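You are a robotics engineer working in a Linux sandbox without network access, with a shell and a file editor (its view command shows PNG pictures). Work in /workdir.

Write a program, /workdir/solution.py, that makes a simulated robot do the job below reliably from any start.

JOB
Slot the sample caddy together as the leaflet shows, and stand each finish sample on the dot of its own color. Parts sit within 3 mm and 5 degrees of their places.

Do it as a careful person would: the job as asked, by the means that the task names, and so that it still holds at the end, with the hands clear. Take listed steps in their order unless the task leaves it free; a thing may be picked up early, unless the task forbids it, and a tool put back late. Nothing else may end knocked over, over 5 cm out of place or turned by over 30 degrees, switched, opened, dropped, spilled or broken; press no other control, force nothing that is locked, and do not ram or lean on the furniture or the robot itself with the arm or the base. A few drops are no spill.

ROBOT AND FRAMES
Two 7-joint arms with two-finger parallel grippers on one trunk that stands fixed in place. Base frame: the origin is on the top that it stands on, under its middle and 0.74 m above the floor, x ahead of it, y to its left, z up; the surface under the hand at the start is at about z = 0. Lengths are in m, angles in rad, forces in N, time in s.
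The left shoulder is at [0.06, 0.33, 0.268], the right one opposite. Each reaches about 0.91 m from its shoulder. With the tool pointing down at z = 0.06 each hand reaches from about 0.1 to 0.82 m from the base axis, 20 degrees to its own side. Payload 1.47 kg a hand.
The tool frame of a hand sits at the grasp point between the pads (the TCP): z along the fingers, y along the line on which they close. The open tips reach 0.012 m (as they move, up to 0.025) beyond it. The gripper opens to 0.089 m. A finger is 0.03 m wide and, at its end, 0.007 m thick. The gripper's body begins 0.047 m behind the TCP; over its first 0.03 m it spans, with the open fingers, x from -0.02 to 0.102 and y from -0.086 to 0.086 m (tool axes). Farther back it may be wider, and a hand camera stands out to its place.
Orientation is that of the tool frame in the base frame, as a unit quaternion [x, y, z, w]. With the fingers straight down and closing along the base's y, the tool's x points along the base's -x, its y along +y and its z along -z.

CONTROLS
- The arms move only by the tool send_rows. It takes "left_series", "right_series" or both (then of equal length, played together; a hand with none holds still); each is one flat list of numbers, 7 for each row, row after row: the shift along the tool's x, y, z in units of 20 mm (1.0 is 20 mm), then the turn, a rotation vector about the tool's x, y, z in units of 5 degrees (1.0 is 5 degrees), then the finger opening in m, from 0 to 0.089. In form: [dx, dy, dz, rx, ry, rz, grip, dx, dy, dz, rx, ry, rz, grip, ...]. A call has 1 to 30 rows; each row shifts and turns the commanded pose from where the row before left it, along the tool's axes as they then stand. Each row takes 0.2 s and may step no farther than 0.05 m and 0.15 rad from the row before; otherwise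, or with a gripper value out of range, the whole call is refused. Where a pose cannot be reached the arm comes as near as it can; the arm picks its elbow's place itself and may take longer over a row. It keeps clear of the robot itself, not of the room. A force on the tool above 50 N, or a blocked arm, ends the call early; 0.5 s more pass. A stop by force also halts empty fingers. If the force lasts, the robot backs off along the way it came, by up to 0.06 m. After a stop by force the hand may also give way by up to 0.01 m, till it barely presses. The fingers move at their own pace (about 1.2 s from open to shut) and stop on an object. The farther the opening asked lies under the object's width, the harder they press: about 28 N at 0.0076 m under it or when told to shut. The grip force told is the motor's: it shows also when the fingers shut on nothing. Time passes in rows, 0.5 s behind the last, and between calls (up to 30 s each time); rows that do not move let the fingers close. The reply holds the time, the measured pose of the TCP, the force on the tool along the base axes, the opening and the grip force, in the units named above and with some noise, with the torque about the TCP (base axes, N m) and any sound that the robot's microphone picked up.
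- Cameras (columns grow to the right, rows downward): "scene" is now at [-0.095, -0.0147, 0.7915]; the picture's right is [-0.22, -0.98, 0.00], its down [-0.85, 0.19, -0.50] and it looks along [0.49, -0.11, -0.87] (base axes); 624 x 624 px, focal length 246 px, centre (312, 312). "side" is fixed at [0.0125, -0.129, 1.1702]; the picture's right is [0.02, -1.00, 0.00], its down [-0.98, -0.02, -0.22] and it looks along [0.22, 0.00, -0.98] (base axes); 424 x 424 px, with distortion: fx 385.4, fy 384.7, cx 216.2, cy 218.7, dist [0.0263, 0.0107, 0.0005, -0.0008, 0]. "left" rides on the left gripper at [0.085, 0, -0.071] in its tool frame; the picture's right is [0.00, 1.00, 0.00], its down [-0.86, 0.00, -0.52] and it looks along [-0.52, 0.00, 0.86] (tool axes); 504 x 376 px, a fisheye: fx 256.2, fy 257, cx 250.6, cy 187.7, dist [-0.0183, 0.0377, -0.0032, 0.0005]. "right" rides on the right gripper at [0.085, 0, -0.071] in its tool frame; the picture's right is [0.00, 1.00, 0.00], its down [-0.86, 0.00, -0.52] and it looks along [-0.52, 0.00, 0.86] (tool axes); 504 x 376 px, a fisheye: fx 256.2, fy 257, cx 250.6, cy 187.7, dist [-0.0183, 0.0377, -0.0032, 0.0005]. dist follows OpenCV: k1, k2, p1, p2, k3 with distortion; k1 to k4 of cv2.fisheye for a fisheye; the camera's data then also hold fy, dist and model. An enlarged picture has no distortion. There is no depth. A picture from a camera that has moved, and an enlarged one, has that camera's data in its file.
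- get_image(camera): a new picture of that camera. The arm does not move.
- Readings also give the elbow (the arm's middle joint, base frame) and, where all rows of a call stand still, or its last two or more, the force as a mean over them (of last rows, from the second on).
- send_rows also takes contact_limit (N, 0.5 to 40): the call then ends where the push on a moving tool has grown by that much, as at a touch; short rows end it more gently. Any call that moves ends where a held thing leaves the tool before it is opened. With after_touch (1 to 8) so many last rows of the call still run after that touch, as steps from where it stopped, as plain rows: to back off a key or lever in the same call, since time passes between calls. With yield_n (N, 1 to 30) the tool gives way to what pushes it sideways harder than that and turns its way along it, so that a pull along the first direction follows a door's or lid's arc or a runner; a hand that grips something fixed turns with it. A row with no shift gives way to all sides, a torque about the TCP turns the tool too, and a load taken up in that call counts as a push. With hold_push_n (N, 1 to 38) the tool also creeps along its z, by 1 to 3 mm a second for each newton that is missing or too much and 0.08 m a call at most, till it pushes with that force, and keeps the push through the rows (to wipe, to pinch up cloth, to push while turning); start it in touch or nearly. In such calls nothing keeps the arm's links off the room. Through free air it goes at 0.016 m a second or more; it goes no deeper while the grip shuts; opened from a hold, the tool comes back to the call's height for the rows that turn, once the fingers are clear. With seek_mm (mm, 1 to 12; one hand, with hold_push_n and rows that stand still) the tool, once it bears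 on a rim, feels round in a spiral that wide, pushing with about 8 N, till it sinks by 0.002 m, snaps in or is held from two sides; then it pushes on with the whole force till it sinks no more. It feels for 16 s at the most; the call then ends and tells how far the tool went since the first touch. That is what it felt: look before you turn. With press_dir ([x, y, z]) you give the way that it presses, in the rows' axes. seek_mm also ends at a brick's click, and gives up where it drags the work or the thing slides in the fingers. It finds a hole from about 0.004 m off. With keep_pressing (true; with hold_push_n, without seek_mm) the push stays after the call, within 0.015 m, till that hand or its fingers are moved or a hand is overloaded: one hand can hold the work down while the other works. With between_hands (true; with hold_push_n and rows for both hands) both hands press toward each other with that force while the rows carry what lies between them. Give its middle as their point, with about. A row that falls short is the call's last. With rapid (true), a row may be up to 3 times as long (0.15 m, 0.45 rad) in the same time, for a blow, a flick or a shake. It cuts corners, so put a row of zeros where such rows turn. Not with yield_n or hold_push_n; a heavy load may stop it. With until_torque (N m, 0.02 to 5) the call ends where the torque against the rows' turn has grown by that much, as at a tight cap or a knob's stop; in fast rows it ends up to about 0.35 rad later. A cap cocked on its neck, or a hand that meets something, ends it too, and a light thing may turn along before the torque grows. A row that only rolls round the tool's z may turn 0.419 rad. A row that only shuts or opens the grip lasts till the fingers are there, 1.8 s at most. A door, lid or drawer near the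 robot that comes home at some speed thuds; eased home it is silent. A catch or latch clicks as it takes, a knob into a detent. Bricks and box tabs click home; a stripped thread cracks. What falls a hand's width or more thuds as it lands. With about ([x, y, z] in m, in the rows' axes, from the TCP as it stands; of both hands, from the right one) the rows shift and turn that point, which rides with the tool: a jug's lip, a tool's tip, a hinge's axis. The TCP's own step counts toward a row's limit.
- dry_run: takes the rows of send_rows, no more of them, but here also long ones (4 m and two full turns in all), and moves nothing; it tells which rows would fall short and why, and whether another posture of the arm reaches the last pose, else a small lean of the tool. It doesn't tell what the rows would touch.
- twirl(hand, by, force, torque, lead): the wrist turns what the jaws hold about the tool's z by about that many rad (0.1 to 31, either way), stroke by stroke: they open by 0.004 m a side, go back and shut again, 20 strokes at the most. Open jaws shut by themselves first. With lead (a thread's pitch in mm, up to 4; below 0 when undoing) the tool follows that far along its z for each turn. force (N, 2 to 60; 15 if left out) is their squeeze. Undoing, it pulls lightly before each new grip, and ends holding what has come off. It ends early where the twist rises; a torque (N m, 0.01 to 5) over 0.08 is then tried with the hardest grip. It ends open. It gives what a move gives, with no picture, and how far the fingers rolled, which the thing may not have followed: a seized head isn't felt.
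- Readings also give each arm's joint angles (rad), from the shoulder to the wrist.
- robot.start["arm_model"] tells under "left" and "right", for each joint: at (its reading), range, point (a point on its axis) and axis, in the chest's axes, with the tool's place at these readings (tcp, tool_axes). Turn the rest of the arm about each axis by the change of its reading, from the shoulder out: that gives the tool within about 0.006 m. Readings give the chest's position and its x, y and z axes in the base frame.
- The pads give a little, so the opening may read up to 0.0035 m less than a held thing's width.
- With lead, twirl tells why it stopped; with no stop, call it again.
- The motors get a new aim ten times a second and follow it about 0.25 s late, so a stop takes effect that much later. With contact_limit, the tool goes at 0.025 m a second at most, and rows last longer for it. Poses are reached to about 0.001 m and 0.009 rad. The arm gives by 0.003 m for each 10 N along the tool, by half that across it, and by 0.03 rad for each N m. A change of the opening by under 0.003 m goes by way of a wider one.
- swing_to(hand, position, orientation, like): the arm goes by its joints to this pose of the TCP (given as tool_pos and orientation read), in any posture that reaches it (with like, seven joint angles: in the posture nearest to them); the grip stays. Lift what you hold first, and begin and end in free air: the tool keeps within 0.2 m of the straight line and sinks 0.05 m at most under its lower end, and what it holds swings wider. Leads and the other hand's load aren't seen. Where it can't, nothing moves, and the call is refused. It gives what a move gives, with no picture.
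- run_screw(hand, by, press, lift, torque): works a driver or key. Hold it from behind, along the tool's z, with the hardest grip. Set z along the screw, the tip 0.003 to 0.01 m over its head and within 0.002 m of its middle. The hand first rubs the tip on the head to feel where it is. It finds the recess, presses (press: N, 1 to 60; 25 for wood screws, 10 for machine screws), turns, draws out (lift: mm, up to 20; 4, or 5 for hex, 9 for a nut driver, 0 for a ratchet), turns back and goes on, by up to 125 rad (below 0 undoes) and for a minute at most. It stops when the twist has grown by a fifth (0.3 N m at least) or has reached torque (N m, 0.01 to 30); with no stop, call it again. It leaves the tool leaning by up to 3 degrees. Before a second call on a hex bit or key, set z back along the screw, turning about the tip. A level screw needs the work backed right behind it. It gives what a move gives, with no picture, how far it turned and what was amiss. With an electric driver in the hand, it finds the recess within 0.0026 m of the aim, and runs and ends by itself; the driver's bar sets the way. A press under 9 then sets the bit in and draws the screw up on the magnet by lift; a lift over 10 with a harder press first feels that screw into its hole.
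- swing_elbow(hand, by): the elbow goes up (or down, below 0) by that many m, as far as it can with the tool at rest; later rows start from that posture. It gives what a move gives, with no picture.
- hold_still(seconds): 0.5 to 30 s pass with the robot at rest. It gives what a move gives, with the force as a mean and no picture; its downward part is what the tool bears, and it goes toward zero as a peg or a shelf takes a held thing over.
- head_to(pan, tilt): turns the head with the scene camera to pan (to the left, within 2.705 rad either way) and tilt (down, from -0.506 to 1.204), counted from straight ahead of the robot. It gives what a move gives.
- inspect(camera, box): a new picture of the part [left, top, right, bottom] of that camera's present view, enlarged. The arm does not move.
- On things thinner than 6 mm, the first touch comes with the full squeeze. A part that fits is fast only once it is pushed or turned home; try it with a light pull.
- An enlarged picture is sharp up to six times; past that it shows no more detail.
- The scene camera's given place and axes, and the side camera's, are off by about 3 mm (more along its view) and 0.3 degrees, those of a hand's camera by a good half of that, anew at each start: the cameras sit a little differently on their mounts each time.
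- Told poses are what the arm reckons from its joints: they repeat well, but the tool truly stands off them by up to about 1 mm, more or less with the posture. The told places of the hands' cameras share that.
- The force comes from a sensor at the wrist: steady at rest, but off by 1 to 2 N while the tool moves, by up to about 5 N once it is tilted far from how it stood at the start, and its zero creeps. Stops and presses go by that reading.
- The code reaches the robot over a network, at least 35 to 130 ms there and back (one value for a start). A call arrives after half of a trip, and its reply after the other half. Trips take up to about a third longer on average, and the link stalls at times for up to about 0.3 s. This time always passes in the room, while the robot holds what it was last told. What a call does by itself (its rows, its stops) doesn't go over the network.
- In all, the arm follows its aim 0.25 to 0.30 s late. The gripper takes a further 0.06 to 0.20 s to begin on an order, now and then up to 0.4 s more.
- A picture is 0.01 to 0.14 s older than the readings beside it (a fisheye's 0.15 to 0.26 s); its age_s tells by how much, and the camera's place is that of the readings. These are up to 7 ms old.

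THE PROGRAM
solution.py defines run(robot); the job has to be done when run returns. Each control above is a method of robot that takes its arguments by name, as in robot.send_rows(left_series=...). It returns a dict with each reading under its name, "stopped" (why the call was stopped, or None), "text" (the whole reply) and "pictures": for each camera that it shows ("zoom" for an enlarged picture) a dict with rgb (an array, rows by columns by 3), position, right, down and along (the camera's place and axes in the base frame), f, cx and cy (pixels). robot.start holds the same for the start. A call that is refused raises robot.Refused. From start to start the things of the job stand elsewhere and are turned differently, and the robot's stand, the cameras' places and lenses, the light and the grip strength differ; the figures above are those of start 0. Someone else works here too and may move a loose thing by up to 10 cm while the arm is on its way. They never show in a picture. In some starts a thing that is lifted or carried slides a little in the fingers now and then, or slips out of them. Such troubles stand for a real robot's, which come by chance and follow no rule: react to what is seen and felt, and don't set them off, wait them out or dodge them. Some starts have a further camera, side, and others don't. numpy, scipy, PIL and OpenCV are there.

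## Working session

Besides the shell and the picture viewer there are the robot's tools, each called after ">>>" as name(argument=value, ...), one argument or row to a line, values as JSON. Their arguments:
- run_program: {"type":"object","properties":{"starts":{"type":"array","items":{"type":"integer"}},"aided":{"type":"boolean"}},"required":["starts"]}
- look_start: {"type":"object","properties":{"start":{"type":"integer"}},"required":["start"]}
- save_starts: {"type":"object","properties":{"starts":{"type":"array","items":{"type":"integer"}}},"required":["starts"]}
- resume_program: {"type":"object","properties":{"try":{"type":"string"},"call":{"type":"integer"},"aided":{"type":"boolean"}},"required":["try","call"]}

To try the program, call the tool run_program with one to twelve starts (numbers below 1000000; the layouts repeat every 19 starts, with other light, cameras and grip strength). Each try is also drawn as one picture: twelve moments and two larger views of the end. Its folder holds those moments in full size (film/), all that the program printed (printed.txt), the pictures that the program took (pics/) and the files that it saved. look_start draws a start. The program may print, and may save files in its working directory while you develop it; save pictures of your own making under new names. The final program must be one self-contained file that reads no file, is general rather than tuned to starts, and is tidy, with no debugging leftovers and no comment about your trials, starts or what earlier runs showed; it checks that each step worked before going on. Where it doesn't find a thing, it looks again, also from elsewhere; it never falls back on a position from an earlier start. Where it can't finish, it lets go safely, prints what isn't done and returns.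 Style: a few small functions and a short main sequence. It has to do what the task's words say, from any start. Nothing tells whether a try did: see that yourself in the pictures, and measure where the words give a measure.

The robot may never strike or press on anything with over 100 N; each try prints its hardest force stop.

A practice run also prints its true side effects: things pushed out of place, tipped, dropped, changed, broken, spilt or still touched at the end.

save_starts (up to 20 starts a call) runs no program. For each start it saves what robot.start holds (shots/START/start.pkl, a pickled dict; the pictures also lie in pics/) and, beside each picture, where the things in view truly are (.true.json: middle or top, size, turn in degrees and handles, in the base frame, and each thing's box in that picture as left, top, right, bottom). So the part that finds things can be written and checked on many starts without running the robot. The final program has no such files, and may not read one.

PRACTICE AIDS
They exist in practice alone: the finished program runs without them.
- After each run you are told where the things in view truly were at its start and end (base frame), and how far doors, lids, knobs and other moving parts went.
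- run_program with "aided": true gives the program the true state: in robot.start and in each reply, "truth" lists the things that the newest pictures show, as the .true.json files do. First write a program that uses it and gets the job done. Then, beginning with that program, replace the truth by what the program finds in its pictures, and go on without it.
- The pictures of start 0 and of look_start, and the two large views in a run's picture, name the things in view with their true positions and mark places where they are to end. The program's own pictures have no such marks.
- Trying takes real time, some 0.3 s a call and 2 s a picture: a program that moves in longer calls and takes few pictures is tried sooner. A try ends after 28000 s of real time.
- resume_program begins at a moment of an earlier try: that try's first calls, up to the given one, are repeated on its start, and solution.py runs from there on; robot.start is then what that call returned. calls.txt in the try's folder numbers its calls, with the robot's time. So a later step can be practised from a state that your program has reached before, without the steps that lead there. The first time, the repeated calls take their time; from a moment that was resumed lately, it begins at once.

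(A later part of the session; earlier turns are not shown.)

```bash
cd /workdir && wc -l src/*.py && cat src/p1_geometry.py src/p2_vision.py
```

```text
  276 src/p1_geometry.py
  194 src/p2_vision.py
  247 src/p3_arm.py
  111 src/p4_bench.py
  208 src/p5_cell.py
  251 src/p6_work.py
  117 src/p7_job.py
 1404 total
"""Slot the sample caddy together and stand each finish sample on the dot of its own color.

The scene camera finds the bench and the parts, a hand camera measures each part and its place
by fitting their edges, and a box model of the arms keeps every move clear of the room.
A pose is a 4 x 4 matrix in the robot's base frame; lengths are in m unless marked as mm.
"""
import copy
import itertools
from contextlib import suppress
from dataclasses import dataclass, field

import cv2
import numpy as np
from scipy import ndimage
from scipy.optimize import linear_sum_assignment
from scipy.sparse.csgraph import dijkstra
from scipy.spatial.transform import Rotation

MM = 0.001
DEG = np.pi / 180
RANDOM = np.random.default_rng(0)
inv, norm = np.linalg.inv, np.linalg.norm


class Failed(Exception):
    """A step did not work."""


# ---------------------------------------------------------------- poses

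def pose(x=0.0, y=0.0, z=0.0, rx=0.0, ry=0.0, rz=0.0):
    """A shift and a rotation vector as a pose; arrays give a stack of poses."""
    v = np.stack(np.broadcast_arrays(x, y, z, rx, ry, rz), -1).astype(float)
    T = np.tile(np.eye(4), v.shape[:-1] + (1, 1))
    T[..., :3, :3] = Rotation.from_rotvec(v[..., 3:].reshape(-1, 3)).as_matrix().reshape(v.shape[:-1] + (3, 3))
    T[..., :3, 3] = v[..., :3]
    return T


def vector(T):
    """The shift and rotation vector of a pose or a stack of poses."""
    turn = Rotation.from_matrix(T[..., :3, :3].reshape(-1, 3, 3)).as_rotvec()
    return np.concatenate([T[..., :3, 3], turn.reshape(T.shape[:-2] + (3,))], -1)


def grid(**ranges):
    """All poses whose named freedoms run from -limit to limit, each given as (limit, step)."""
    axes = [np.arange(-round(limit / step), round(limit / step) + 1) * step for limit, step in ranges.values()]
    return pose(**{name: values.ravel() for name, values in zip(ranges, np.meshgrid(*axes))})


def apply(T, points):
    return points @ np.swapaxes(T[..., :3, :3], -1, -2) + T[..., None, :3, 3]


def unit(v):
    return v / np.maximum(norm(v, axis=-1, keepdims=True), 1e-12)


def heading(T):
    return np.arctan2(T[1, 0], T[0, 0])


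def apart(A, B):
    return norm(A[..., :3, 3] - B[..., :3, 3], axis=-1)


# ---------------------------------------------------------------- boxes: what is in the way of an arm or of a view

@dataclass
class Boxes:
    """Rounded boxes: the poses of their middles, and rows of three half sizes and a radius."""
    T: np.ndarray
    size: np.ndarray

    def __getitem__(self, which):
        return Boxes(self.T[..., which, :, :], self.size[which])

    def __add__(self, other):
        return Boxes(np.concatenate([self.T, other.T], -3), np.vstack([self.size, other.size]))

    def at(self, T):
        return Boxes(T[..., None, :, :] @ self.T, self.size)

    def grown(self, by):
        return Boxes(self.T, self.size + [0, 0, 0, by])

    def lowest(self):
        return (self.T[..., 2, 3] - (abs(self.T[..., 2, :3]) * self.size[:, :3]).sum(-1) - self.size[:, 3]).min(-1)

    def hide(self, eye, points):
        """Which points lie in or behind one of the boxes, seen from the eye."""
        rays, middles = points - eye, self.T[:, :3, 3] - eye
        aside = (middles ** 2).sum(1) - np.maximum(unit(rays) @ middles.T, 0) ** 2
        i, j = np.nonzero(aside < (norm(self.size[:, :3], axis=1) + self.size[:, 3]) ** 2)
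        start, way = (np.einsum("nki,nk->ni", self.T[j, :3, :3], v) for v in (-middles[j], rays[i]))
        half = self.size[j, :3] + self.size[j, 3:]
        ends = (np.stack([-half, half]) - start) / (way + 1e-12)
        hit = (ends.min(0).max(1, initial=0) < ends.max(0).min(1, initial=1)) & (abs(start) > half).any(1)
        return np.bincount(i[hit], minlength=len(points)) > 0

    def gap(self, others, far=0.05):
        """For each of a stack of placings, at least how far these boxes are from the others."""
        local = apply(inv(others.T), self.T[:, None, :, :3, 3])
        rough = norm(np.maximum(abs(local) - others.size[:, None, :3], 0), axis=-1) - others.size[:, None, 3]
        row, j, i = np.nonzero(rough - norm(self.size[:, :3], axis=1) - self.size[:, 3] < far)
        other = np.broadcast_to(others.T, self.T.shape[:1] + others.T.shape[-3:])[row, j]
        between, a, b, gaps = inv(self.T[row, i]) @ other, self.size[i], others.size[j], []
        for T, own, foreign in ((between, a, b), (inv(between), b, a)):
            clear = abs(T[:, :3, 3]) - own[:, :3] - (abs(T[:, :3, :3]) * foreign[:, None, :3]).sum(-1)
            gaps.append(norm(np.maximum(clear, 0), axis=1) + np.minimum(clear.max(1), 0))
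        least = np.full(len(self.T), far)
        np.minimum.at(least, row, np.maximum(*gaps) - a[:, 3] - b[:, 3])
        return least


def boxes(*rows, radius=0.0):
    """Boxes from rows of x0, x1, y0, y1, z0, z1 in mm, the rounding included."""
    ends = np.reshape(rows, (-1, 3, 2)) * MM
    halves = np.maximum(np.ptp(ends, axis=2) / 2 - radius * MM, 0)
    return Boxes(pose(*ends.mean(2).T), np.c_[halves, np.full(len(ends), radius * MM)])


def beads(a, b, radius):
    """A row of balls from a to b (mm)."""
    middles = np.linspace(a, b, 1 + int(np.ceil(norm(np.subtract(a, b)) / radius)))
    return boxes(*np.repeat(middles, 2, 1) + np.tile([-radius, radius], 3), radius=radius)


def joined(several):
    return sum(several, boxes())


# ---------------------------------------------------------------- shapes of the parts

class Prism:
    """An outline (mm) in the x-y plane of `frame`, drawn out along z from `low` to `high`."""

    def __init__(self, outline, low, high, frame=np.eye(4)):
        self.outline, self.low, self.high, self.frame = np.array(outline) * MM, low * MM, high * MM, frame

    def at(self, T):
        return Prism(self.outline / MM, self.low / MM, self.high / MM, T @ self.frame)

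    def edges(self, step):
        """Rows of point, tangent and the normals of both faces."""
        sides = np.roll(self.outline, -1, 0) - self.outline
        normals = np.c_[unit(sides)[:, ::-1] * [1, -1], np.zeros(len(sides))]
        rows = []
        for i, (a, side) in enumerate(zip(self.outline, sides)):
            rows += line([*a, self.low], [*(a + side), self.low], normals[i], [0, 0, -1], step)
            rows += line([*a, self.high], [*(a + side), self.high], normals[i], [0, 0, 1], step)
            rows += line([*a, self.low], [*a, self.high], normals[i - 1], normals[i], step)
        return moved(np.array(rows), self.frame)

    def hides(self, T, eye, points):
        """Which points this solid, standing at T, hides from the eye."""
        into = inv(T @ self.frame)
        eye = apply(into, eye[None])[0]
        ray = apply(into, points) - eye
        ends = (np.array([self.low + 0.1 * MM, self.high - 0.1 * MM]) - eye[2]) / (ray[:, 2:] + 1e-12)
        enter = np.maximum(ends.min(1), 0)[:, None]
        leave = np.minimum(ends.max(1), 1 - 0.8 * MM / norm(ray, axis=1))[:, None]
        corner = self.outline - eye[:2]
        side = np.roll(corner, -1, 0) - corner
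        det = ray[:, :1] * side[:, 1] - ray[:, 1:2] * side[:, 0] + 1e-15
        along = (corner[:, 0] * side[:, 1] - corner[:, 1] * side[:, 0]) / det
        share = (corner[:, 0] * ray[:, 1:2] - corner[:, 1] * ray[:, :1]) / det
        crosses = (share >= 0) & (share < 1)
        through = (crosses & (along > enter) & (along < leave)).any(1)
        return (enter < leave)[:, 0] & (through | ((crosses & (along < enter)).sum(1) % 2 == 1))


def line(a, b, normal_a, normal_b, step):
    a, b = np.array(a), np.array(b)
    count = max(1, round(norm(b - a) / step))
    return [[a + (b - a) * (i + 0.5) / count, unit(b - a), normal_a, normal_b] for i in range(count)]


def moved(edges, T):
    out = edges @ np.swapaxes(T[..., None, :3, :3], -1, -2)
    out[..., 0, :] += T[..., None, :3, 3]
    return out


def rectangle(x0, x1, y0, y1):
    return [(x0, y0), (x1, y0), (x1, y1), (x0, y1)]


def circle(radius):
    return [(radius * np.cos(t), radius * np.sin(t)) for t in np.arange(0, 360, 10) * DEG]


def mirrored(half):
    return half + [(-x, z) for x, z in reversed(half)]


def notch(x, mouth, way):
    """A chamfered notch in the edge at the height `mouth`, cut upward (way 1) or downward (-1)."""
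    half = [(5.9, 0), (3.4, 2.5), (3.4, 25)]
    return [(x + way * side * dx, mouth + way * dz) for side, run in ((-1, half), (1, half[::-1])) for dx, dz in run]


@dataclass(eq=False)
class Shape:
    """A kind of thing: solids and marks for the cameras, boxes for the planner."""
    name: str
    solids: list
    boxes: Boxes
    step: float
    symmetry: int = 2
    marks: list = field(default_factory=list)

    def __post_init__(self):
        rows = [solid.edges(self.step) for solid in self.solids]
        for mark in self.marks:
            for a, b in zip(np.array(mark) * MM, np.roll(mark, -1, 0) * MM):
                rows.append(line([*a, 0], [*b, 0], [0, 0, 1], [0, 0, 1], self.step))
        self.edges = np.vstack(rows)
        self.top = self.edges[:, 0, 2].max()
        self.turns = pose(rz=np.arange(self.symmetry) * 2 * np.pi / self.symmetry)


def core(shape, scale):
    """Points about the shape's first box, at that share of its half sizes."""
    box = shape.boxes[0]
    return apply(box.T, np.array(list(itertools.product([-scale, 0, scale], repeat=3))) * box.size[:3])


UPRIGHT = pose(rx=np.pi / 2)
SLOTS_Y = (-96, -32, 32, 96)
SIDES_X = (55, -55)
DOTS = [(x, y) for x in (27.5, -27.5) for y in (64, 0, -64)]
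BASE_TOP = 20 * MM
COMB = notch(32, 0, 1) + notch(96, 0, 1) + [(110.5, 0), (113, 2.5), (113, 50)]
TABBED = [(16, 0), (16, -8), (18, -10), (38, -10), (40, -8), (40, 0), (72, 0), (72, 47.5), (69.5, 50)]

DIVIDER = Shape("short divider", [Prism(mirrored(TABBED + notch(55, 50, -1) + notch(0, 50, -1)[:3]), -3, 3, UPRIGHT)],
                boxes((-72, 72, -3, 3, -10, 50)), 1.5 * MM)
LONG_SIDE = Shape("long side", [Prism(mirrored(COMB), -3, 3, UPRIGHT)], boxes((-113, 113, -3, 3, 0, 50)), 1.5 * MM)
HANDLE = Shape("handle panel", [Prism(mirrored(COMB + [(78, 50), (58, 115), (51, 122), (40, 125)]), -3, 3, UPRIGHT)],
               boxes((-113, 113, -3, 3, 0, 50), (-53, 53, -3, 3, 50, 125))
               + joined(boxes((-25, 0, -3, 3, 0, 72)).at(pose(rz=turn) @ pose(0.078, 0, 0.05, ry=-17 * DEG)) for turn in (0, np.pi)),
               1.5 * MM)
CLIP = Shape("corner clip", [Prism(rectangle(-11.5, 11.5, -11.5, 11.5), 0, 22)],
             boxes((-11.5, 11.5, -11.5, 11.5, 0, 22)), MM, 4)
SAMPLE = Shape("finish sample", [Prism(circle(22.5), 2, 78)],
               joined(boxes((-16, 16, -16, 16, 0, 80)).at(pose(rz=turn * DEG)) for turn in (0, 30, 60)), 3 * MM, 12)
BASE = Shape("base", [Prism(rectangle(-84, 84, -125, 125), -17, 0)], boxes((-84, 84, -125, 125, -20, 0)), 3 * MM,
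             marks=[rectangle(x - 12.5, x + 12.5, y - 3.4, y + 3.4) for x in (-28, 28) for y in SLOTS_Y])
BOARDS = (DIVIDER, LONG_SIDE, HANDLE)


@dataclass(eq=False)
class Thing:
    """A thing of some shape at the pose T."""
    shape: Shape
    T: np.ndarray
    color: np.ndarray = None

    @property
    def boxes(self):
        return self.shape.boxes.at(self.T)


def filled_rack(name, length, width, boards):
    """A rack with boards (shape, y, z in mm) standing in it, as one shape; its first box is the rack's own."""
    held = [Thing(shape, pose(0, y * MM, z * MM)) for shape, y, z in boards]
    solids = [Prism(rectangle(-length, length, -width, width), 0, 24)] + [board.shape.solids[0].at(board.T) for board in held]
    block = boxes((-length, length, -width, width, 0, 24))
    return Shape(name, solids, joined([block] + [board.boxes for board in held]), 3 * MM), held


RACKS = [filled_rack("divider rack", 60, 78, [(DIVIDER, y, 16) for y in (-60, -20, 20, 60)]),
         filled_rack("panel rack", 80, 63, [(LONG_SIDE, 45, 6), (LONG_SIDE, 0, 6), (HANDLE, -45, 6)])]


# ---------------------------------------------------------------- pictures

class Picture:
    """A picture with its camera's place and lens; `mount` corrects the told place."""

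    def __init__(self, data, mount=np.eye(4)):
        self.data = data
        axes = np.array([data[name] for name in ("right", "down", "along")]).T
        self.T = pose(*data["position"], *Rotation.from_matrix(axes).as_rotvec()) @ mount
        self.size = np.array(data["rgb"].shape[1::-1])
        self.mat, self.screens = np.zeros(3), boxes()
        self.fisheye = data.get("model") == "fisheye"
        self.rgb = cv2.GaussianBlur(np.asarray(data["rgb"], np.float32) + 25, (0, 0), 0.6)

    @property
    def eye(self):
        return self.T[:3, 3]

    def project(self, points):
        data = self.data
        v = (points - self.eye) @ self.T[:3, :3]
        if self.fisheye:
            radius = np.maximum(np.hypot(v[..., 0], v[..., 1]), 1e-9)
            angle = np.arctan2(radius, v[..., 2])
            scale = angle * np.polyval([*data["dist"][::-1], 1], angle ** 2) / radius
        else:
            scale = 1 / np.maximum(v[..., 2], 1e-6)
        return v[..., :2] * scale[..., None] * [data["f"], data.get("fy", data["f"])] + [data["cx"], data["cy"]]

    def shows(self, uv):
        inside = ((uv > 4) & (uv < self.size - 4)).all(-1)
        return inside & (norm(uv - self.size / 2, axis=-1) < 0.53 * self.size[0]) if self.fisheye else inside

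    def sees(self, points, screens):
        """Which points lie in the picture and are not hidden by the boxes `screens`."""
        seen = self.shows(self.project(points))
        seen[seen] = ~screens.hide(self.eye, points[seen])
        return seen

    def colors(self, uv):
        """The colors at the pixel positions uv."""
        flat = np.clip(uv.reshape(-1, 2) - 0.5, -10, 9000).astype(np.float32)
        rows = np.resize(flat, (len(flat) // 1000 + 1, 1000, 2))
        values = cv2.remap(self.rgb, rows, None, cv2.INTER_LINEAR, borderMode=cv2.BORDER_REPLICATE)
        return values.reshape(-1, 3)[:len(flat)].reshape(uv.shape[:-1] + (3,))

    def tones(self, uv):
        return np.log(self.colors(uv))


# ---------------------------------------------------------------- fitting a shape to the edges in pictures

NUDGE = 1e-5


def facing(picture, edges):
    """Which edges are turned to the camera, and which of them are marks or part of the outline."""
    view = unit(picture.eye - edges[..., 0, :])
    along, first, second = (np.einsum("...i,...i", edges[..., k, :], view) for k in (1, 2, 3))
    bend = np.einsum("...i,...i", edges[..., 2, :], edges[..., 3, :])
    front = (np.maximum(first, second) > 0) & (abs(along) < 0.985)
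    outline = front & ((first * second < 0) | (bend > 0.9999))
    return outline | (front & (bend < 0.9)), outline


def front_edges(picture, shape, T):
    """The edges of a shape at T that it does not itself hide from the camera."""
    edges = moved(shape.edges, T)
    keep, _ = facing(picture, edges)
    for solid in shape.solids:
        keep[keep] = ~solid.hides(T, picture.eye, edges[keep, 0])
    return shape.edges[keep]


def in_view(picture, screens, edges, T):
    return edges[picture.sees(apply(T, edges[:, 0]), screens)]


def edge_pixels(picture, edges, T):
    """Where the edges lie in the picture, their normals there, and the pixels per m."""
    points = apply(T, edges[:, 0])
    uv = picture.project(points)
    tangent = unit(picture.project(apply(T, edges[:, 0] + 0.1 * MM * edges[:, 1])) - uv)
    return uv, tangent[..., ::-1] * [1, -1], picture.data["f"] / norm(points - picture.eye, axis=-1)


def nearest_edges(picture, uv, normal, reach):
    """Along each normal, the offset (px) of the best color step within `reach` px, and its strength."""
    half = int(np.ceil(reach.max())) + 2
    steps = np.arange(-half, half + 1)
    across = uv[:, None] + normal[:, None] * steps[:, None]
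    profile = np.mean([picture.colors(across + k * normal[:, None, ::-1] * [1, -1]) for k in (-1, 0, 1)], 0)
    strength = norm(np.gradient(profile, axis=1) / profile.mean(1, keepdims=True), axis=-1)
    peaks = (strength >= np.roll(strength, 1, 1)) & (strength > np.roll(strength, -1, 1))
    peaks &= abs(steps) <= reach[:, None]
    best = np.argmax(peaks * np.sqrt(strength) * (1 - 0.6 * (steps / reach[:, None]) ** 2), 1).clip(1, 2 * half - 1)
    rows = np.arange(len(uv))
    before, at, after = (strength[rows, best + k] for k in (-1, 0, 1))
    return steps[best] + 0.5 * (before - after) / np.minimum(before - 2 * at + after, -1e-9), at * peaks[rows, best]


def doubt(x=0.0, y=0.0, z=0.0, rx=0.0, ry=0.0, rz=0.0):
    """Likely errors of a pose, given in mm and degrees."""
    return np.maximum([x * MM, y * MM, z * MM, rx * DEG, ry * DEG, rz * DEG], 1e-6)


@dataclass
class Fit:
    """A fitted pose. Of its outline, the part `shown` is in view, and of that, `share` was found."""
    T: np.ndarray
    share: float = 0.0
    shown: float = 0.0
    closeness: float = 0.0
    mount: np.ndarray = None

    @property
    def score(self):
        return self.share * min(1, self.shown / 0.5)


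def misses(picture, edges, poses, reach):
    """How far (px) the picture's edges lie from those at the first pose, the slopes toward the others, and weights."""
    uv, normal, scale = edge_pixels(picture, edges, poses[0])
    pixels = np.maximum(reach * scale, 2.0)
    miss, strength = nearest_edges(picture, uv, normal, pixels)
    slope = ((picture.project(apply(poses[1:], edges[:, 0])) - uv) * normal).sum(-1).T / NUDGE
    return miss, slope, np.clip(strength / 0.03 - 0.7, 0, 1) / (1 + (2.5 * miss / pixels) ** 2)


def refine(views, shape, T, spread, reach, mount_spread=None):
    """Fit the pose T to the edges in views (picture, screens), looking `reach` m to either side.

    The first view counts as it is and the others may be off a little; with `mount_spread`, all are off alike."""
    shared = mount_spread is not None
    spread = np.r_[spread, mount_spread if shared else doubt(), np.tile(doubt(0.5, 0.5, 0.5), len(views) - 1)]
    columns = [np.r_[:6, np.arange(6, 12) + (0 if shared else 6 * k)] for k in range(len(views))]
    change, nudges = np.zeros(len(spread)), np.vstack([np.zeros(12), NUDGE * np.eye(12)])
    for step, reach in enumerate(np.geomspace(reach, 0.3 * MM, 8)):
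        poses = [picture.T @ inv(picture.T @ pose(*(change[own] + nudges).T[6:])) @ T @ pose(*(change[own] + nudges).T[:6])
                 for (picture, _), own in zip(views, columns)]
        if step % 4 == 0:
            front = [front_edges(picture, shape, at[0]) for (picture, _), at in zip(views, poses)]
            visible = [in_view(*view, edges, at[0]) for view, edges, at in zip(views, front, poses)]
        if sum(map(len, visible)) < 20:
            return Fit(T)
        stiffness, pull, weights = np.diag(spread ** -2), -change / spread ** 2, []
        for (picture, _), edges, at, own in zip(views, visible, poses, columns):
            if len(edges):
                miss, slope, weight = misses(picture, edges, at, reach)
                stiffness[np.ix_(own, own)] += slope.T * weight @ slope
                pull[own] += slope.T * weight @ miss
                weights += list(weight)
        change += np.linalg.solve(stiffness, pull)
    outline, whole = (np.concatenate([facing(view[0], moved(edges, at[0]))[1] for view, edges, at in zip(views, some, poses)])
                      for some in (visible, front))
    share = np.sum(np.array(weights)[outline] > 0.35) / (1 + outline.sum())
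    return Fit(T @ pose(*change[:6]), share, outline.sum() / (1 + whole.sum()), np.mean(weights), pose(*change[6:12]))


def edge_scores(picture, edges, poses, blur):
    """For each pose, how well the edges that face the camera lie on color steps, from 0 to 1."""
    scores = []
    for stack in np.array_split(poses, 1 + len(poses) * len(edges) // 200000):
        uv, normal, scale = edge_pixels(picture, edges, stack)
        gap = normal * np.maximum(blur * scale, 1.2)[..., None]
        step = norm(picture.tones(uv + gap) - picture.tones(uv - gap), axis=-1)
        counted, _ = facing(picture, moved(edges, stack))
        scores.append((np.tanh(step / 0.25) * picture.shows(uv) * counted).sum(-1) / (1 + counted.sum(-1)))
    return np.concatenate(scores)


def locate(views, shape, poses, blur, spread):
    """Score the poses, which lie close together, refine the best few, and return the best fit."""
    middle, scores, fits = poses[len(poses) // 2], np.zeros(len(poses)), []
    for picture, screens in views:
        edges = in_view(picture, screens, front_edges(picture, shape, middle), middle)
        if len(edges):
            scores += len(edges) * edge_scores(picture, edges[::1 + len(edges) // 150], poses, blur)
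    corners = apply(poses, core(shape, 1))
    for _ in range(4):
        best = np.argmax(scores)
        fits.append(refine(views, shape, poses[best], spread, max(2 * blur, 2 * MM)))
        scores[abs(corners - corners[best]).max((1, 2)) < max(2.5 * blur, 3 * MM)] = -1
    return max(fits, key=lambda fit: fit.closeness)


def track(views, shape, T, poses, spread):
    """Fit a thing at T; unless that fits well, or about as well as any, find it among the poses."""
    fit = refine(views, shape, T, spread, 2 * MM)
    if fit.share > 0.88:
        return fit
    other = locate(views, shape, poses, 1.2 * MM, spread)
    return other if other.closeness > 1.1 * fit.closeness else fit
```

```bash
cd /workdir && cat src/p3_arm.py
```

```text
# ---------------------------------------------------------------- an arm: its model and its moves

# The right arm's links with all joints at zero, from the shoulder: link, from, to, radius (mm).
LINKS = [(0, (0, 0, -258), (0, 0, -258), 66), (0, (-68, 0, -228), (-68, 0, -228), 28),
         (0, (0, 0, -210), (0, 0, -110), 52),
         (1, (0, 0, -55), (0, 0, -55), 52), (1, (0, -5, 0), (0, 30, 0), 55),
         (2, (0, 90, 0), (0, 80, 80), 53), (2, (0, 40, 120), (0, 0, 160), 53),
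         (3, (0, 0, 205), (52, 15, 293), 53), (3, (52, -30, 293), (52, -30, 293), 51),
         (4, (52, -80, 293), (-25, -80, 370), 51), (4, (-25, -40, 370), (-25, -40, 370), 51),
         (4, (-25, 0, 370), (-25, 0, 465), 49), (5, (-25, -20, 505), (-25, -60, 570), 42),
         (5, (-25, -55, 605), (-25, -50, 636), 42), (6, (-25, 0, 636), (-101, 0, 625), 47),
         (6, (-101, 0, 665), (-101, 0, 705), 44)]
BODY = (boxes((-26, 26, -52, 52, -85, -47), (-33, 33, -52, 52, -125, -85), radius=8)
        + boxes((-38, 38, -50, 50, -160, -115), radius=20) + boxes((-57, -30, -14, 14, -121, -82)))
CAMERA = boxes((74, 111, -14, 14, -99, -65), (55, 80, -7, 7, -114, -88), (30, 55, -7, 7, -130, -104))
POST = (boxes((-50, 50, -50, 50, -30, 40), radius=30) + boxes((-35, 35, -30, 30, 0, 80), (-145, 78, -29, 29, 70, 112))
        + boxes((-27, 27, -18, 18, 0, 660)).at(pose(-0.017, 0, 0.1, ry=-13 * DEG))
        + boxes((-200, -125, -40, 40, 700, 860)))
WRAPS = np.arange(7) % 2 == 0


def tip_reach(opening):
    """How far the finger tips reach past the tool point."""
    return np.interp(opening, [0.024, 0.045, 0.060, 0.089], [0.025, 0.024, 0.022, 0.012])


def fingers(opening):
    pad, tip = opening / MM / 2, tip_reach(opening) / MM
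    out, back = (np.interp(opening, [0.006, 0.024, 0.045, 0.060, 0.089], values)
                 for values in ([57, 65, 73, 79, 87], [-34, -38, -44, -50, -60]))
    middle = (pad + 16 + out) / 2
    rows = np.array([(-15.5, 15.5, pad, pad + 7, tip - 9, tip), (-15.5, 15.5, pad, pad + 13, tip - 42, tip - 9),
                     (-15, 15, pad, pad + 21, -55, tip - 42), (-9, 9, pad, middle, -70, tip - 46),
                     (-8, 8, middle, out, back - 38, (tip - 46 + back) / 2)])
    return boxes(*rows, *rows * [1, 1, -1, -1, 1, 1])


def shortest_path(postures, is_free):
    """The postures, by number, that lead from the first to the second along free joint lines."""
    cost = (norm((postures[:, None] - postures) * [1, 1, 0.8, 0.8, 0.4, 0.5, 0.2], axis=-1) + 0.2) ** 1.1
    checked = set()
    for _ in range(500):
        total, towards = dijkstra(cost, indices=1, return_predecessors=True)
        if np.isinf(total[0]):
            break
        path = [0]
        while path[-1] != 1:
            path.append(towards[path[-1]])
        for i, j in set(zip(path, path[1:])) - checked:
            if not is_free(np.linspace(postures[i], postures[j], 2 + int(cost[i, j] / 0.05))):
                cost[i, j] = cost[j, i] = np.inf
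                break
            checked.add((i, j))
        else:
            return path[1:]
    return []


class Arm:
    """One arm: its kinematics, its shape and its commanded pose."""

    def __init__(self, robot, hand):
        self.robot, self.hand = robot, hand
        self.reading, self.load, self.mount = robot.start, None, np.eye(4)
        model = robot.start["arm_model"][hand]
        chest = pose(*robot.start["chest position"])
        chest[:3, :3] = np.transpose(robot.start["chest axes"])
        self.limits = np.array(model["range"]).T
        self.set_axes(unit(np.array(model["axis"]) @ chest[:3, :3].T), apply(chest, np.array(model["point"])))
        self.opening, self.aim = self.gap, pose(*self.tool[:3, 3])
        self.aim[:3, :3] = chest[:3, :3] @ Rotation.from_matrix(model["tool_axes"]).inv().as_matrix()
        self.lens = Picture(robot.start["pictures"][hand])
        self.camera = inv(self.aim) @ self.lens.T
        home = self.frames(-np.array(model["at"]))
        self.tool_home = home[7] @ self.aim
        self.set_axes(*self.joint_lines(home))
        side = np.array([1, -1 if hand == "left" else 1, 1])
        parts = [(link, beads(a * side, b * side, radius)) for link, a, b, radius in LINKS]
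        self.balls = joined(part for _, part in parts).at(pose(*self.points[0]))
        self.link = np.concatenate([[link] * len(part.size) for link, part in parts])
        self.pool = self.random_postures(4000)
        self.pool_tools = self.tool_at(self.pool)

    # kinematics

    def set_axes(self, axes, points):
        self.axes, self.points, self.twists = axes, points, np.zeros((7, 4, 4))
        self.twists[:, :3, :3] = np.cross(np.eye(3), axes[:, None])
        self.twists[:, :3, 3] = np.cross(points, axes)

    def frames(self, q):
        """How each link has moved at the joint angles q."""
        angle = q[..., None, None]
        turns = np.eye(4) + np.sin(angle) * self.twists + (1 - np.cos(angle)) * (self.twists @ self.twists)
        start = np.broadcast_to(np.eye(4), q.shape[:-1] + (4, 4))
        return np.stack(list(itertools.accumulate(np.moveaxis(turns, -3, 0), np.matmul, initial=start)), -3)

    def joint_lines(self, frames):
        axes, points = (np.einsum("...kij,kj->...ki", frames[..., :7, :3, :3], v) for v in (self.axes, self.points))
        return axes, points + frames[..., :7, :3, 3]

    def tool_at(self, q):
        return self.frames(q)[..., 7, :, :] @ self.tool_home

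    def solve(self, targets, q, steps):
        """Step the postures q toward the tool poses by the least joint motion; also tell which arrived."""
        for _ in range(steps):
            frames = self.frames(q)
            tool, (axes, points) = frames[:, 7] @ self.tool_home, self.joint_lines(frames)
            jacobian = np.concatenate([np.cross(axes, tool[:, None, :3, 3] - points), axes], -1)
            error = np.c_[(targets - tool)[..., :3, 3], vector(targets @ inv(tool))[:, 3:]]
            change = (jacobian @ np.linalg.solve(jacobian.mT @ jacobian + 1e-4 * np.eye(6), error[..., None]))[..., 0]
            q = q + change / np.maximum(1, abs(change).max(1, keepdims=True) / 0.6)
        return q, norm(error, axis=1) < 0.002

    def random_postures(self, count):
        """Postures with the elbow up and the tool about downward."""
        q = RANDOM.uniform([-2.6, -1.3, -1.3, 0.7, -0.6, -0.5, -3], [2.9, 1.1, 1.3, 2.9, 0.6, 0.5, 3], (count, 7))
        q[:, 5] += np.pi - q[:, 1] - q[:, 3]
        return q.clip(*self.limits)

    def hand_boxes(self, opening, load=None):
        """The gripper, and what it holds, in the tool's frame."""
        return BODY + CAMERA + fingers(opening) + (load.boxes if load else boxes())

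    def arm_boxes(self, q):
        return Boxes(self.frames(q)[..., self.link, :, :] @ self.balls.T, self.balls.size)

    def boxes_at(self, q, loaded=True):
        return self.arm_boxes(q) + self.hand_boxes(self.gap, self.load if loaded else None).at(self.tool_at(q))

    def sight(self, q):
        """A stand-in for the picture that the hand camera would take in the posture q."""
        picture = copy.copy(self.lens)
        picture.T = self.tool_at(q) @ self.camera
        return picture

    def clearance(self, q, hand, obstacles):
        """For each posture, how far the arm is from the obstacles, and it and its hand from itself."""
        balls = self.arm_boxes(q)
        far_end = balls[self.link > 4] + hand.at(self.tool_at(q))
        return np.minimum(balls[self.link > 1].gap(obstacles), far_end.gap(balls[self.link < 3].grown(0.013)))

    # planning

    def postures_for(self, paths, hand, obstacles, seeds=10):
        """For each path of tool poses, the best posture to start it from, and its cost (inf for none)."""
        distance = apart(paths[:, :1], self.pool_tools) + RANDOM.uniform(0, 0.12, (len(paths), len(self.pool)))
        q = self.pool[np.argsort(distance, 1)[:, :seeds]]
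        q[:, 0] = self.q
        targets = np.repeat(paths, seeds, 0)
        q, good = self.solve(targets[:, 0], q.reshape(-1, 7), 14)
        track = [np.where(WRAPS, (q + np.pi) % (2 * np.pi) - np.pi, q)]
        for step in range(1, paths.shape[1]):
            q, arrived = self.solve(targets[:, step], track[-1], 3)
            track.append(q)
            good &= arrived
        track = np.stack(track, 1)
        slack = np.minimum(track - self.limits[0], self.limits[1] - track).min((1, 2))
        motion = abs(np.diff(track, axis=1)).max(2, initial=0).sum(1)
        good &= (slack > 0.06) & (motion < 0.1 + 7 * apart(targets[:, 0], targets[:, -1]))
        gap = np.zeros(len(track))
        if good.any():
            checked = track[good][:, np.unique(np.linspace(0, paths.shape[1] - 1, 3).astype(int))]
            gap[good] = self.clearance(checked.reshape(-1, 7), hand, obstacles).reshape(len(checked), -1).min(1)
        cost = (0.06 / np.maximum(gap, MM) + 0.2 / np.clip(slack, 0.01, 0.4) + 0.5 * motion
                + 0.3 * abs(track[:, 0, [2, 4]]).sum(1) + 0.1 * norm(track[:, 0] - self.q, axis=1))
        cost = np.where(good & (gap > 8 * MM), cost, np.inf).reshape(-1, seeds)
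        return track[:, 0].reshape(-1, seeds, 7)[np.arange(len(paths)), cost.argmin(1)], cost.min(1)

    def room_left(self, q, obstacles, height):
        """For each posture, how far the arm and its hand are from the obstacles, and the hand above that height."""
        hand = self.hand_boxes(self.gap, self.load)
        placed = hand.at(self.tool_at(q))
        return np.min([self.clearance(q, hand, obstacles), placed.gap(obstacles), placed.lowest() - height], 0)

    def route(self, goal, obstacles, height):
        """Postures that lead to the goal along straight joint lines, clear of the obstacles and above that height."""
        def gaps(q):
            return self.room_left(q, obstacles, height)

        ends = np.array([self.q, goal])
        need = min(0.03, gaps(ends).min() - 2 * MM)
        for spread in (0.8, 1.2, 0.5):
            near = ends[0] + RANDOM.choice([0, 0, 0.25, 0.5, 0.75, 1, 1], (400, 1)) * (ends[1] - ends[0])
            near += RANDOM.normal(size=(400, 7)) * RANDOM.uniform(0.1, spread, (400, 1))
            nodes = np.vstack([near, self.random_postures(100)]).clip(*self.limits + [[0.1], [-0.1]])
            nodes = np.vstack([ends, nodes[gaps(nodes) > max(need, 0.02)]])
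            if path := shortest_path(nodes, lambda q: gaps(q).min() >= need):
                return nodes[path]
        raise Failed(f"the {self.hand} arm finds no free way")

    # readings and moves

    @property
    def q(self):
        return np.array(self.reading[f"{self.hand}_joint angles"])

    @property
    def gap(self):
        return self.reading[f"{self.hand}_finger_gap"]

    @property
    def tool(self):
        turn = Rotation.from_quat(self.reading[f"{self.hand}_orientation"]).as_rotvec()
        return pose(*self.reading[f"{self.hand}_tool_pos"], *turn)

    def call(self, control, **arguments):
        try:
            self.reading = getattr(self.robot, control)(**arguments)
        except self.robot.Refused as refusal:
            raise Failed(f"{control} was refused: {refusal}") from None
        return self.reading

    def swing(self, q):
        """Go to the posture q along the straight joint line, in legs that keep the tool's way flat."""
        way = self.tool_at(np.linspace(self.q, q, 11))
        bulge = way[:, :3, 3] - np.linspace(way[0, :3, 3], way[-1, :3, 3], 11)
        if norm(bulge, axis=1).max() > 0.15 or way[:, 2, 3].min() < way[[0, -1], 2, 3].min() - 0.03:
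            self.swing((self.q + q) / 2)
            return self.swing(q)
        for _ in range(2):
            self.call("swing_to", hand=self.hand, position=way[-1, :3, 3].tolist(), like=q.tolist(),
                      orientation=Rotation.from_matrix(way[-1, :3, :3]).as_quat().tolist())
            self.aim = way[-1]
            if self.reading["stopped"] or apart(self.aim, self.tool) > 5 * MM:
                self.aim = self.tool
                raise Failed(f"the {self.hand} arm did not arrive: {self.reading['stopped']}")
            if apart(self.arm_boxes(q).T, self.arm_boxes(self.q).T).max() < 0.01:
                return

    def move(self, *targets, opening=None, step=0.03, **options):
        """Go through the tool poses in straight lines. Returns why the move was stopped, if it was."""
        self.opening = self.opening if opening is None else opening
        rows = []
        for target in targets or [self.aim]:
            change = vector(inv(self.aim) @ target)
            count = int(np.clip(np.ceil(max(norm(change[:3]) / step, norm(change[3:]) / 0.13)), 1, 30 // max(1, len(targets))))
            way = self.aim @ pose(*np.outer(change, np.linspace(0, 1, count + 1)))
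            rows += [[*row, self.opening] for row in vector(inv(way[:-1]) @ way[1:]) / np.repeat([0.02, 5 * DEG], 3)]
            self.aim = target
        self.call("send_rows", **{f"{self.hand}_series": np.ravel(rows).tolist()}, **options)
        if self.reading["stopped"] or apart(self.aim, self.tool) > 3 * MM:
            self.aim = self.tool
        return self.reading["stopped"]
```

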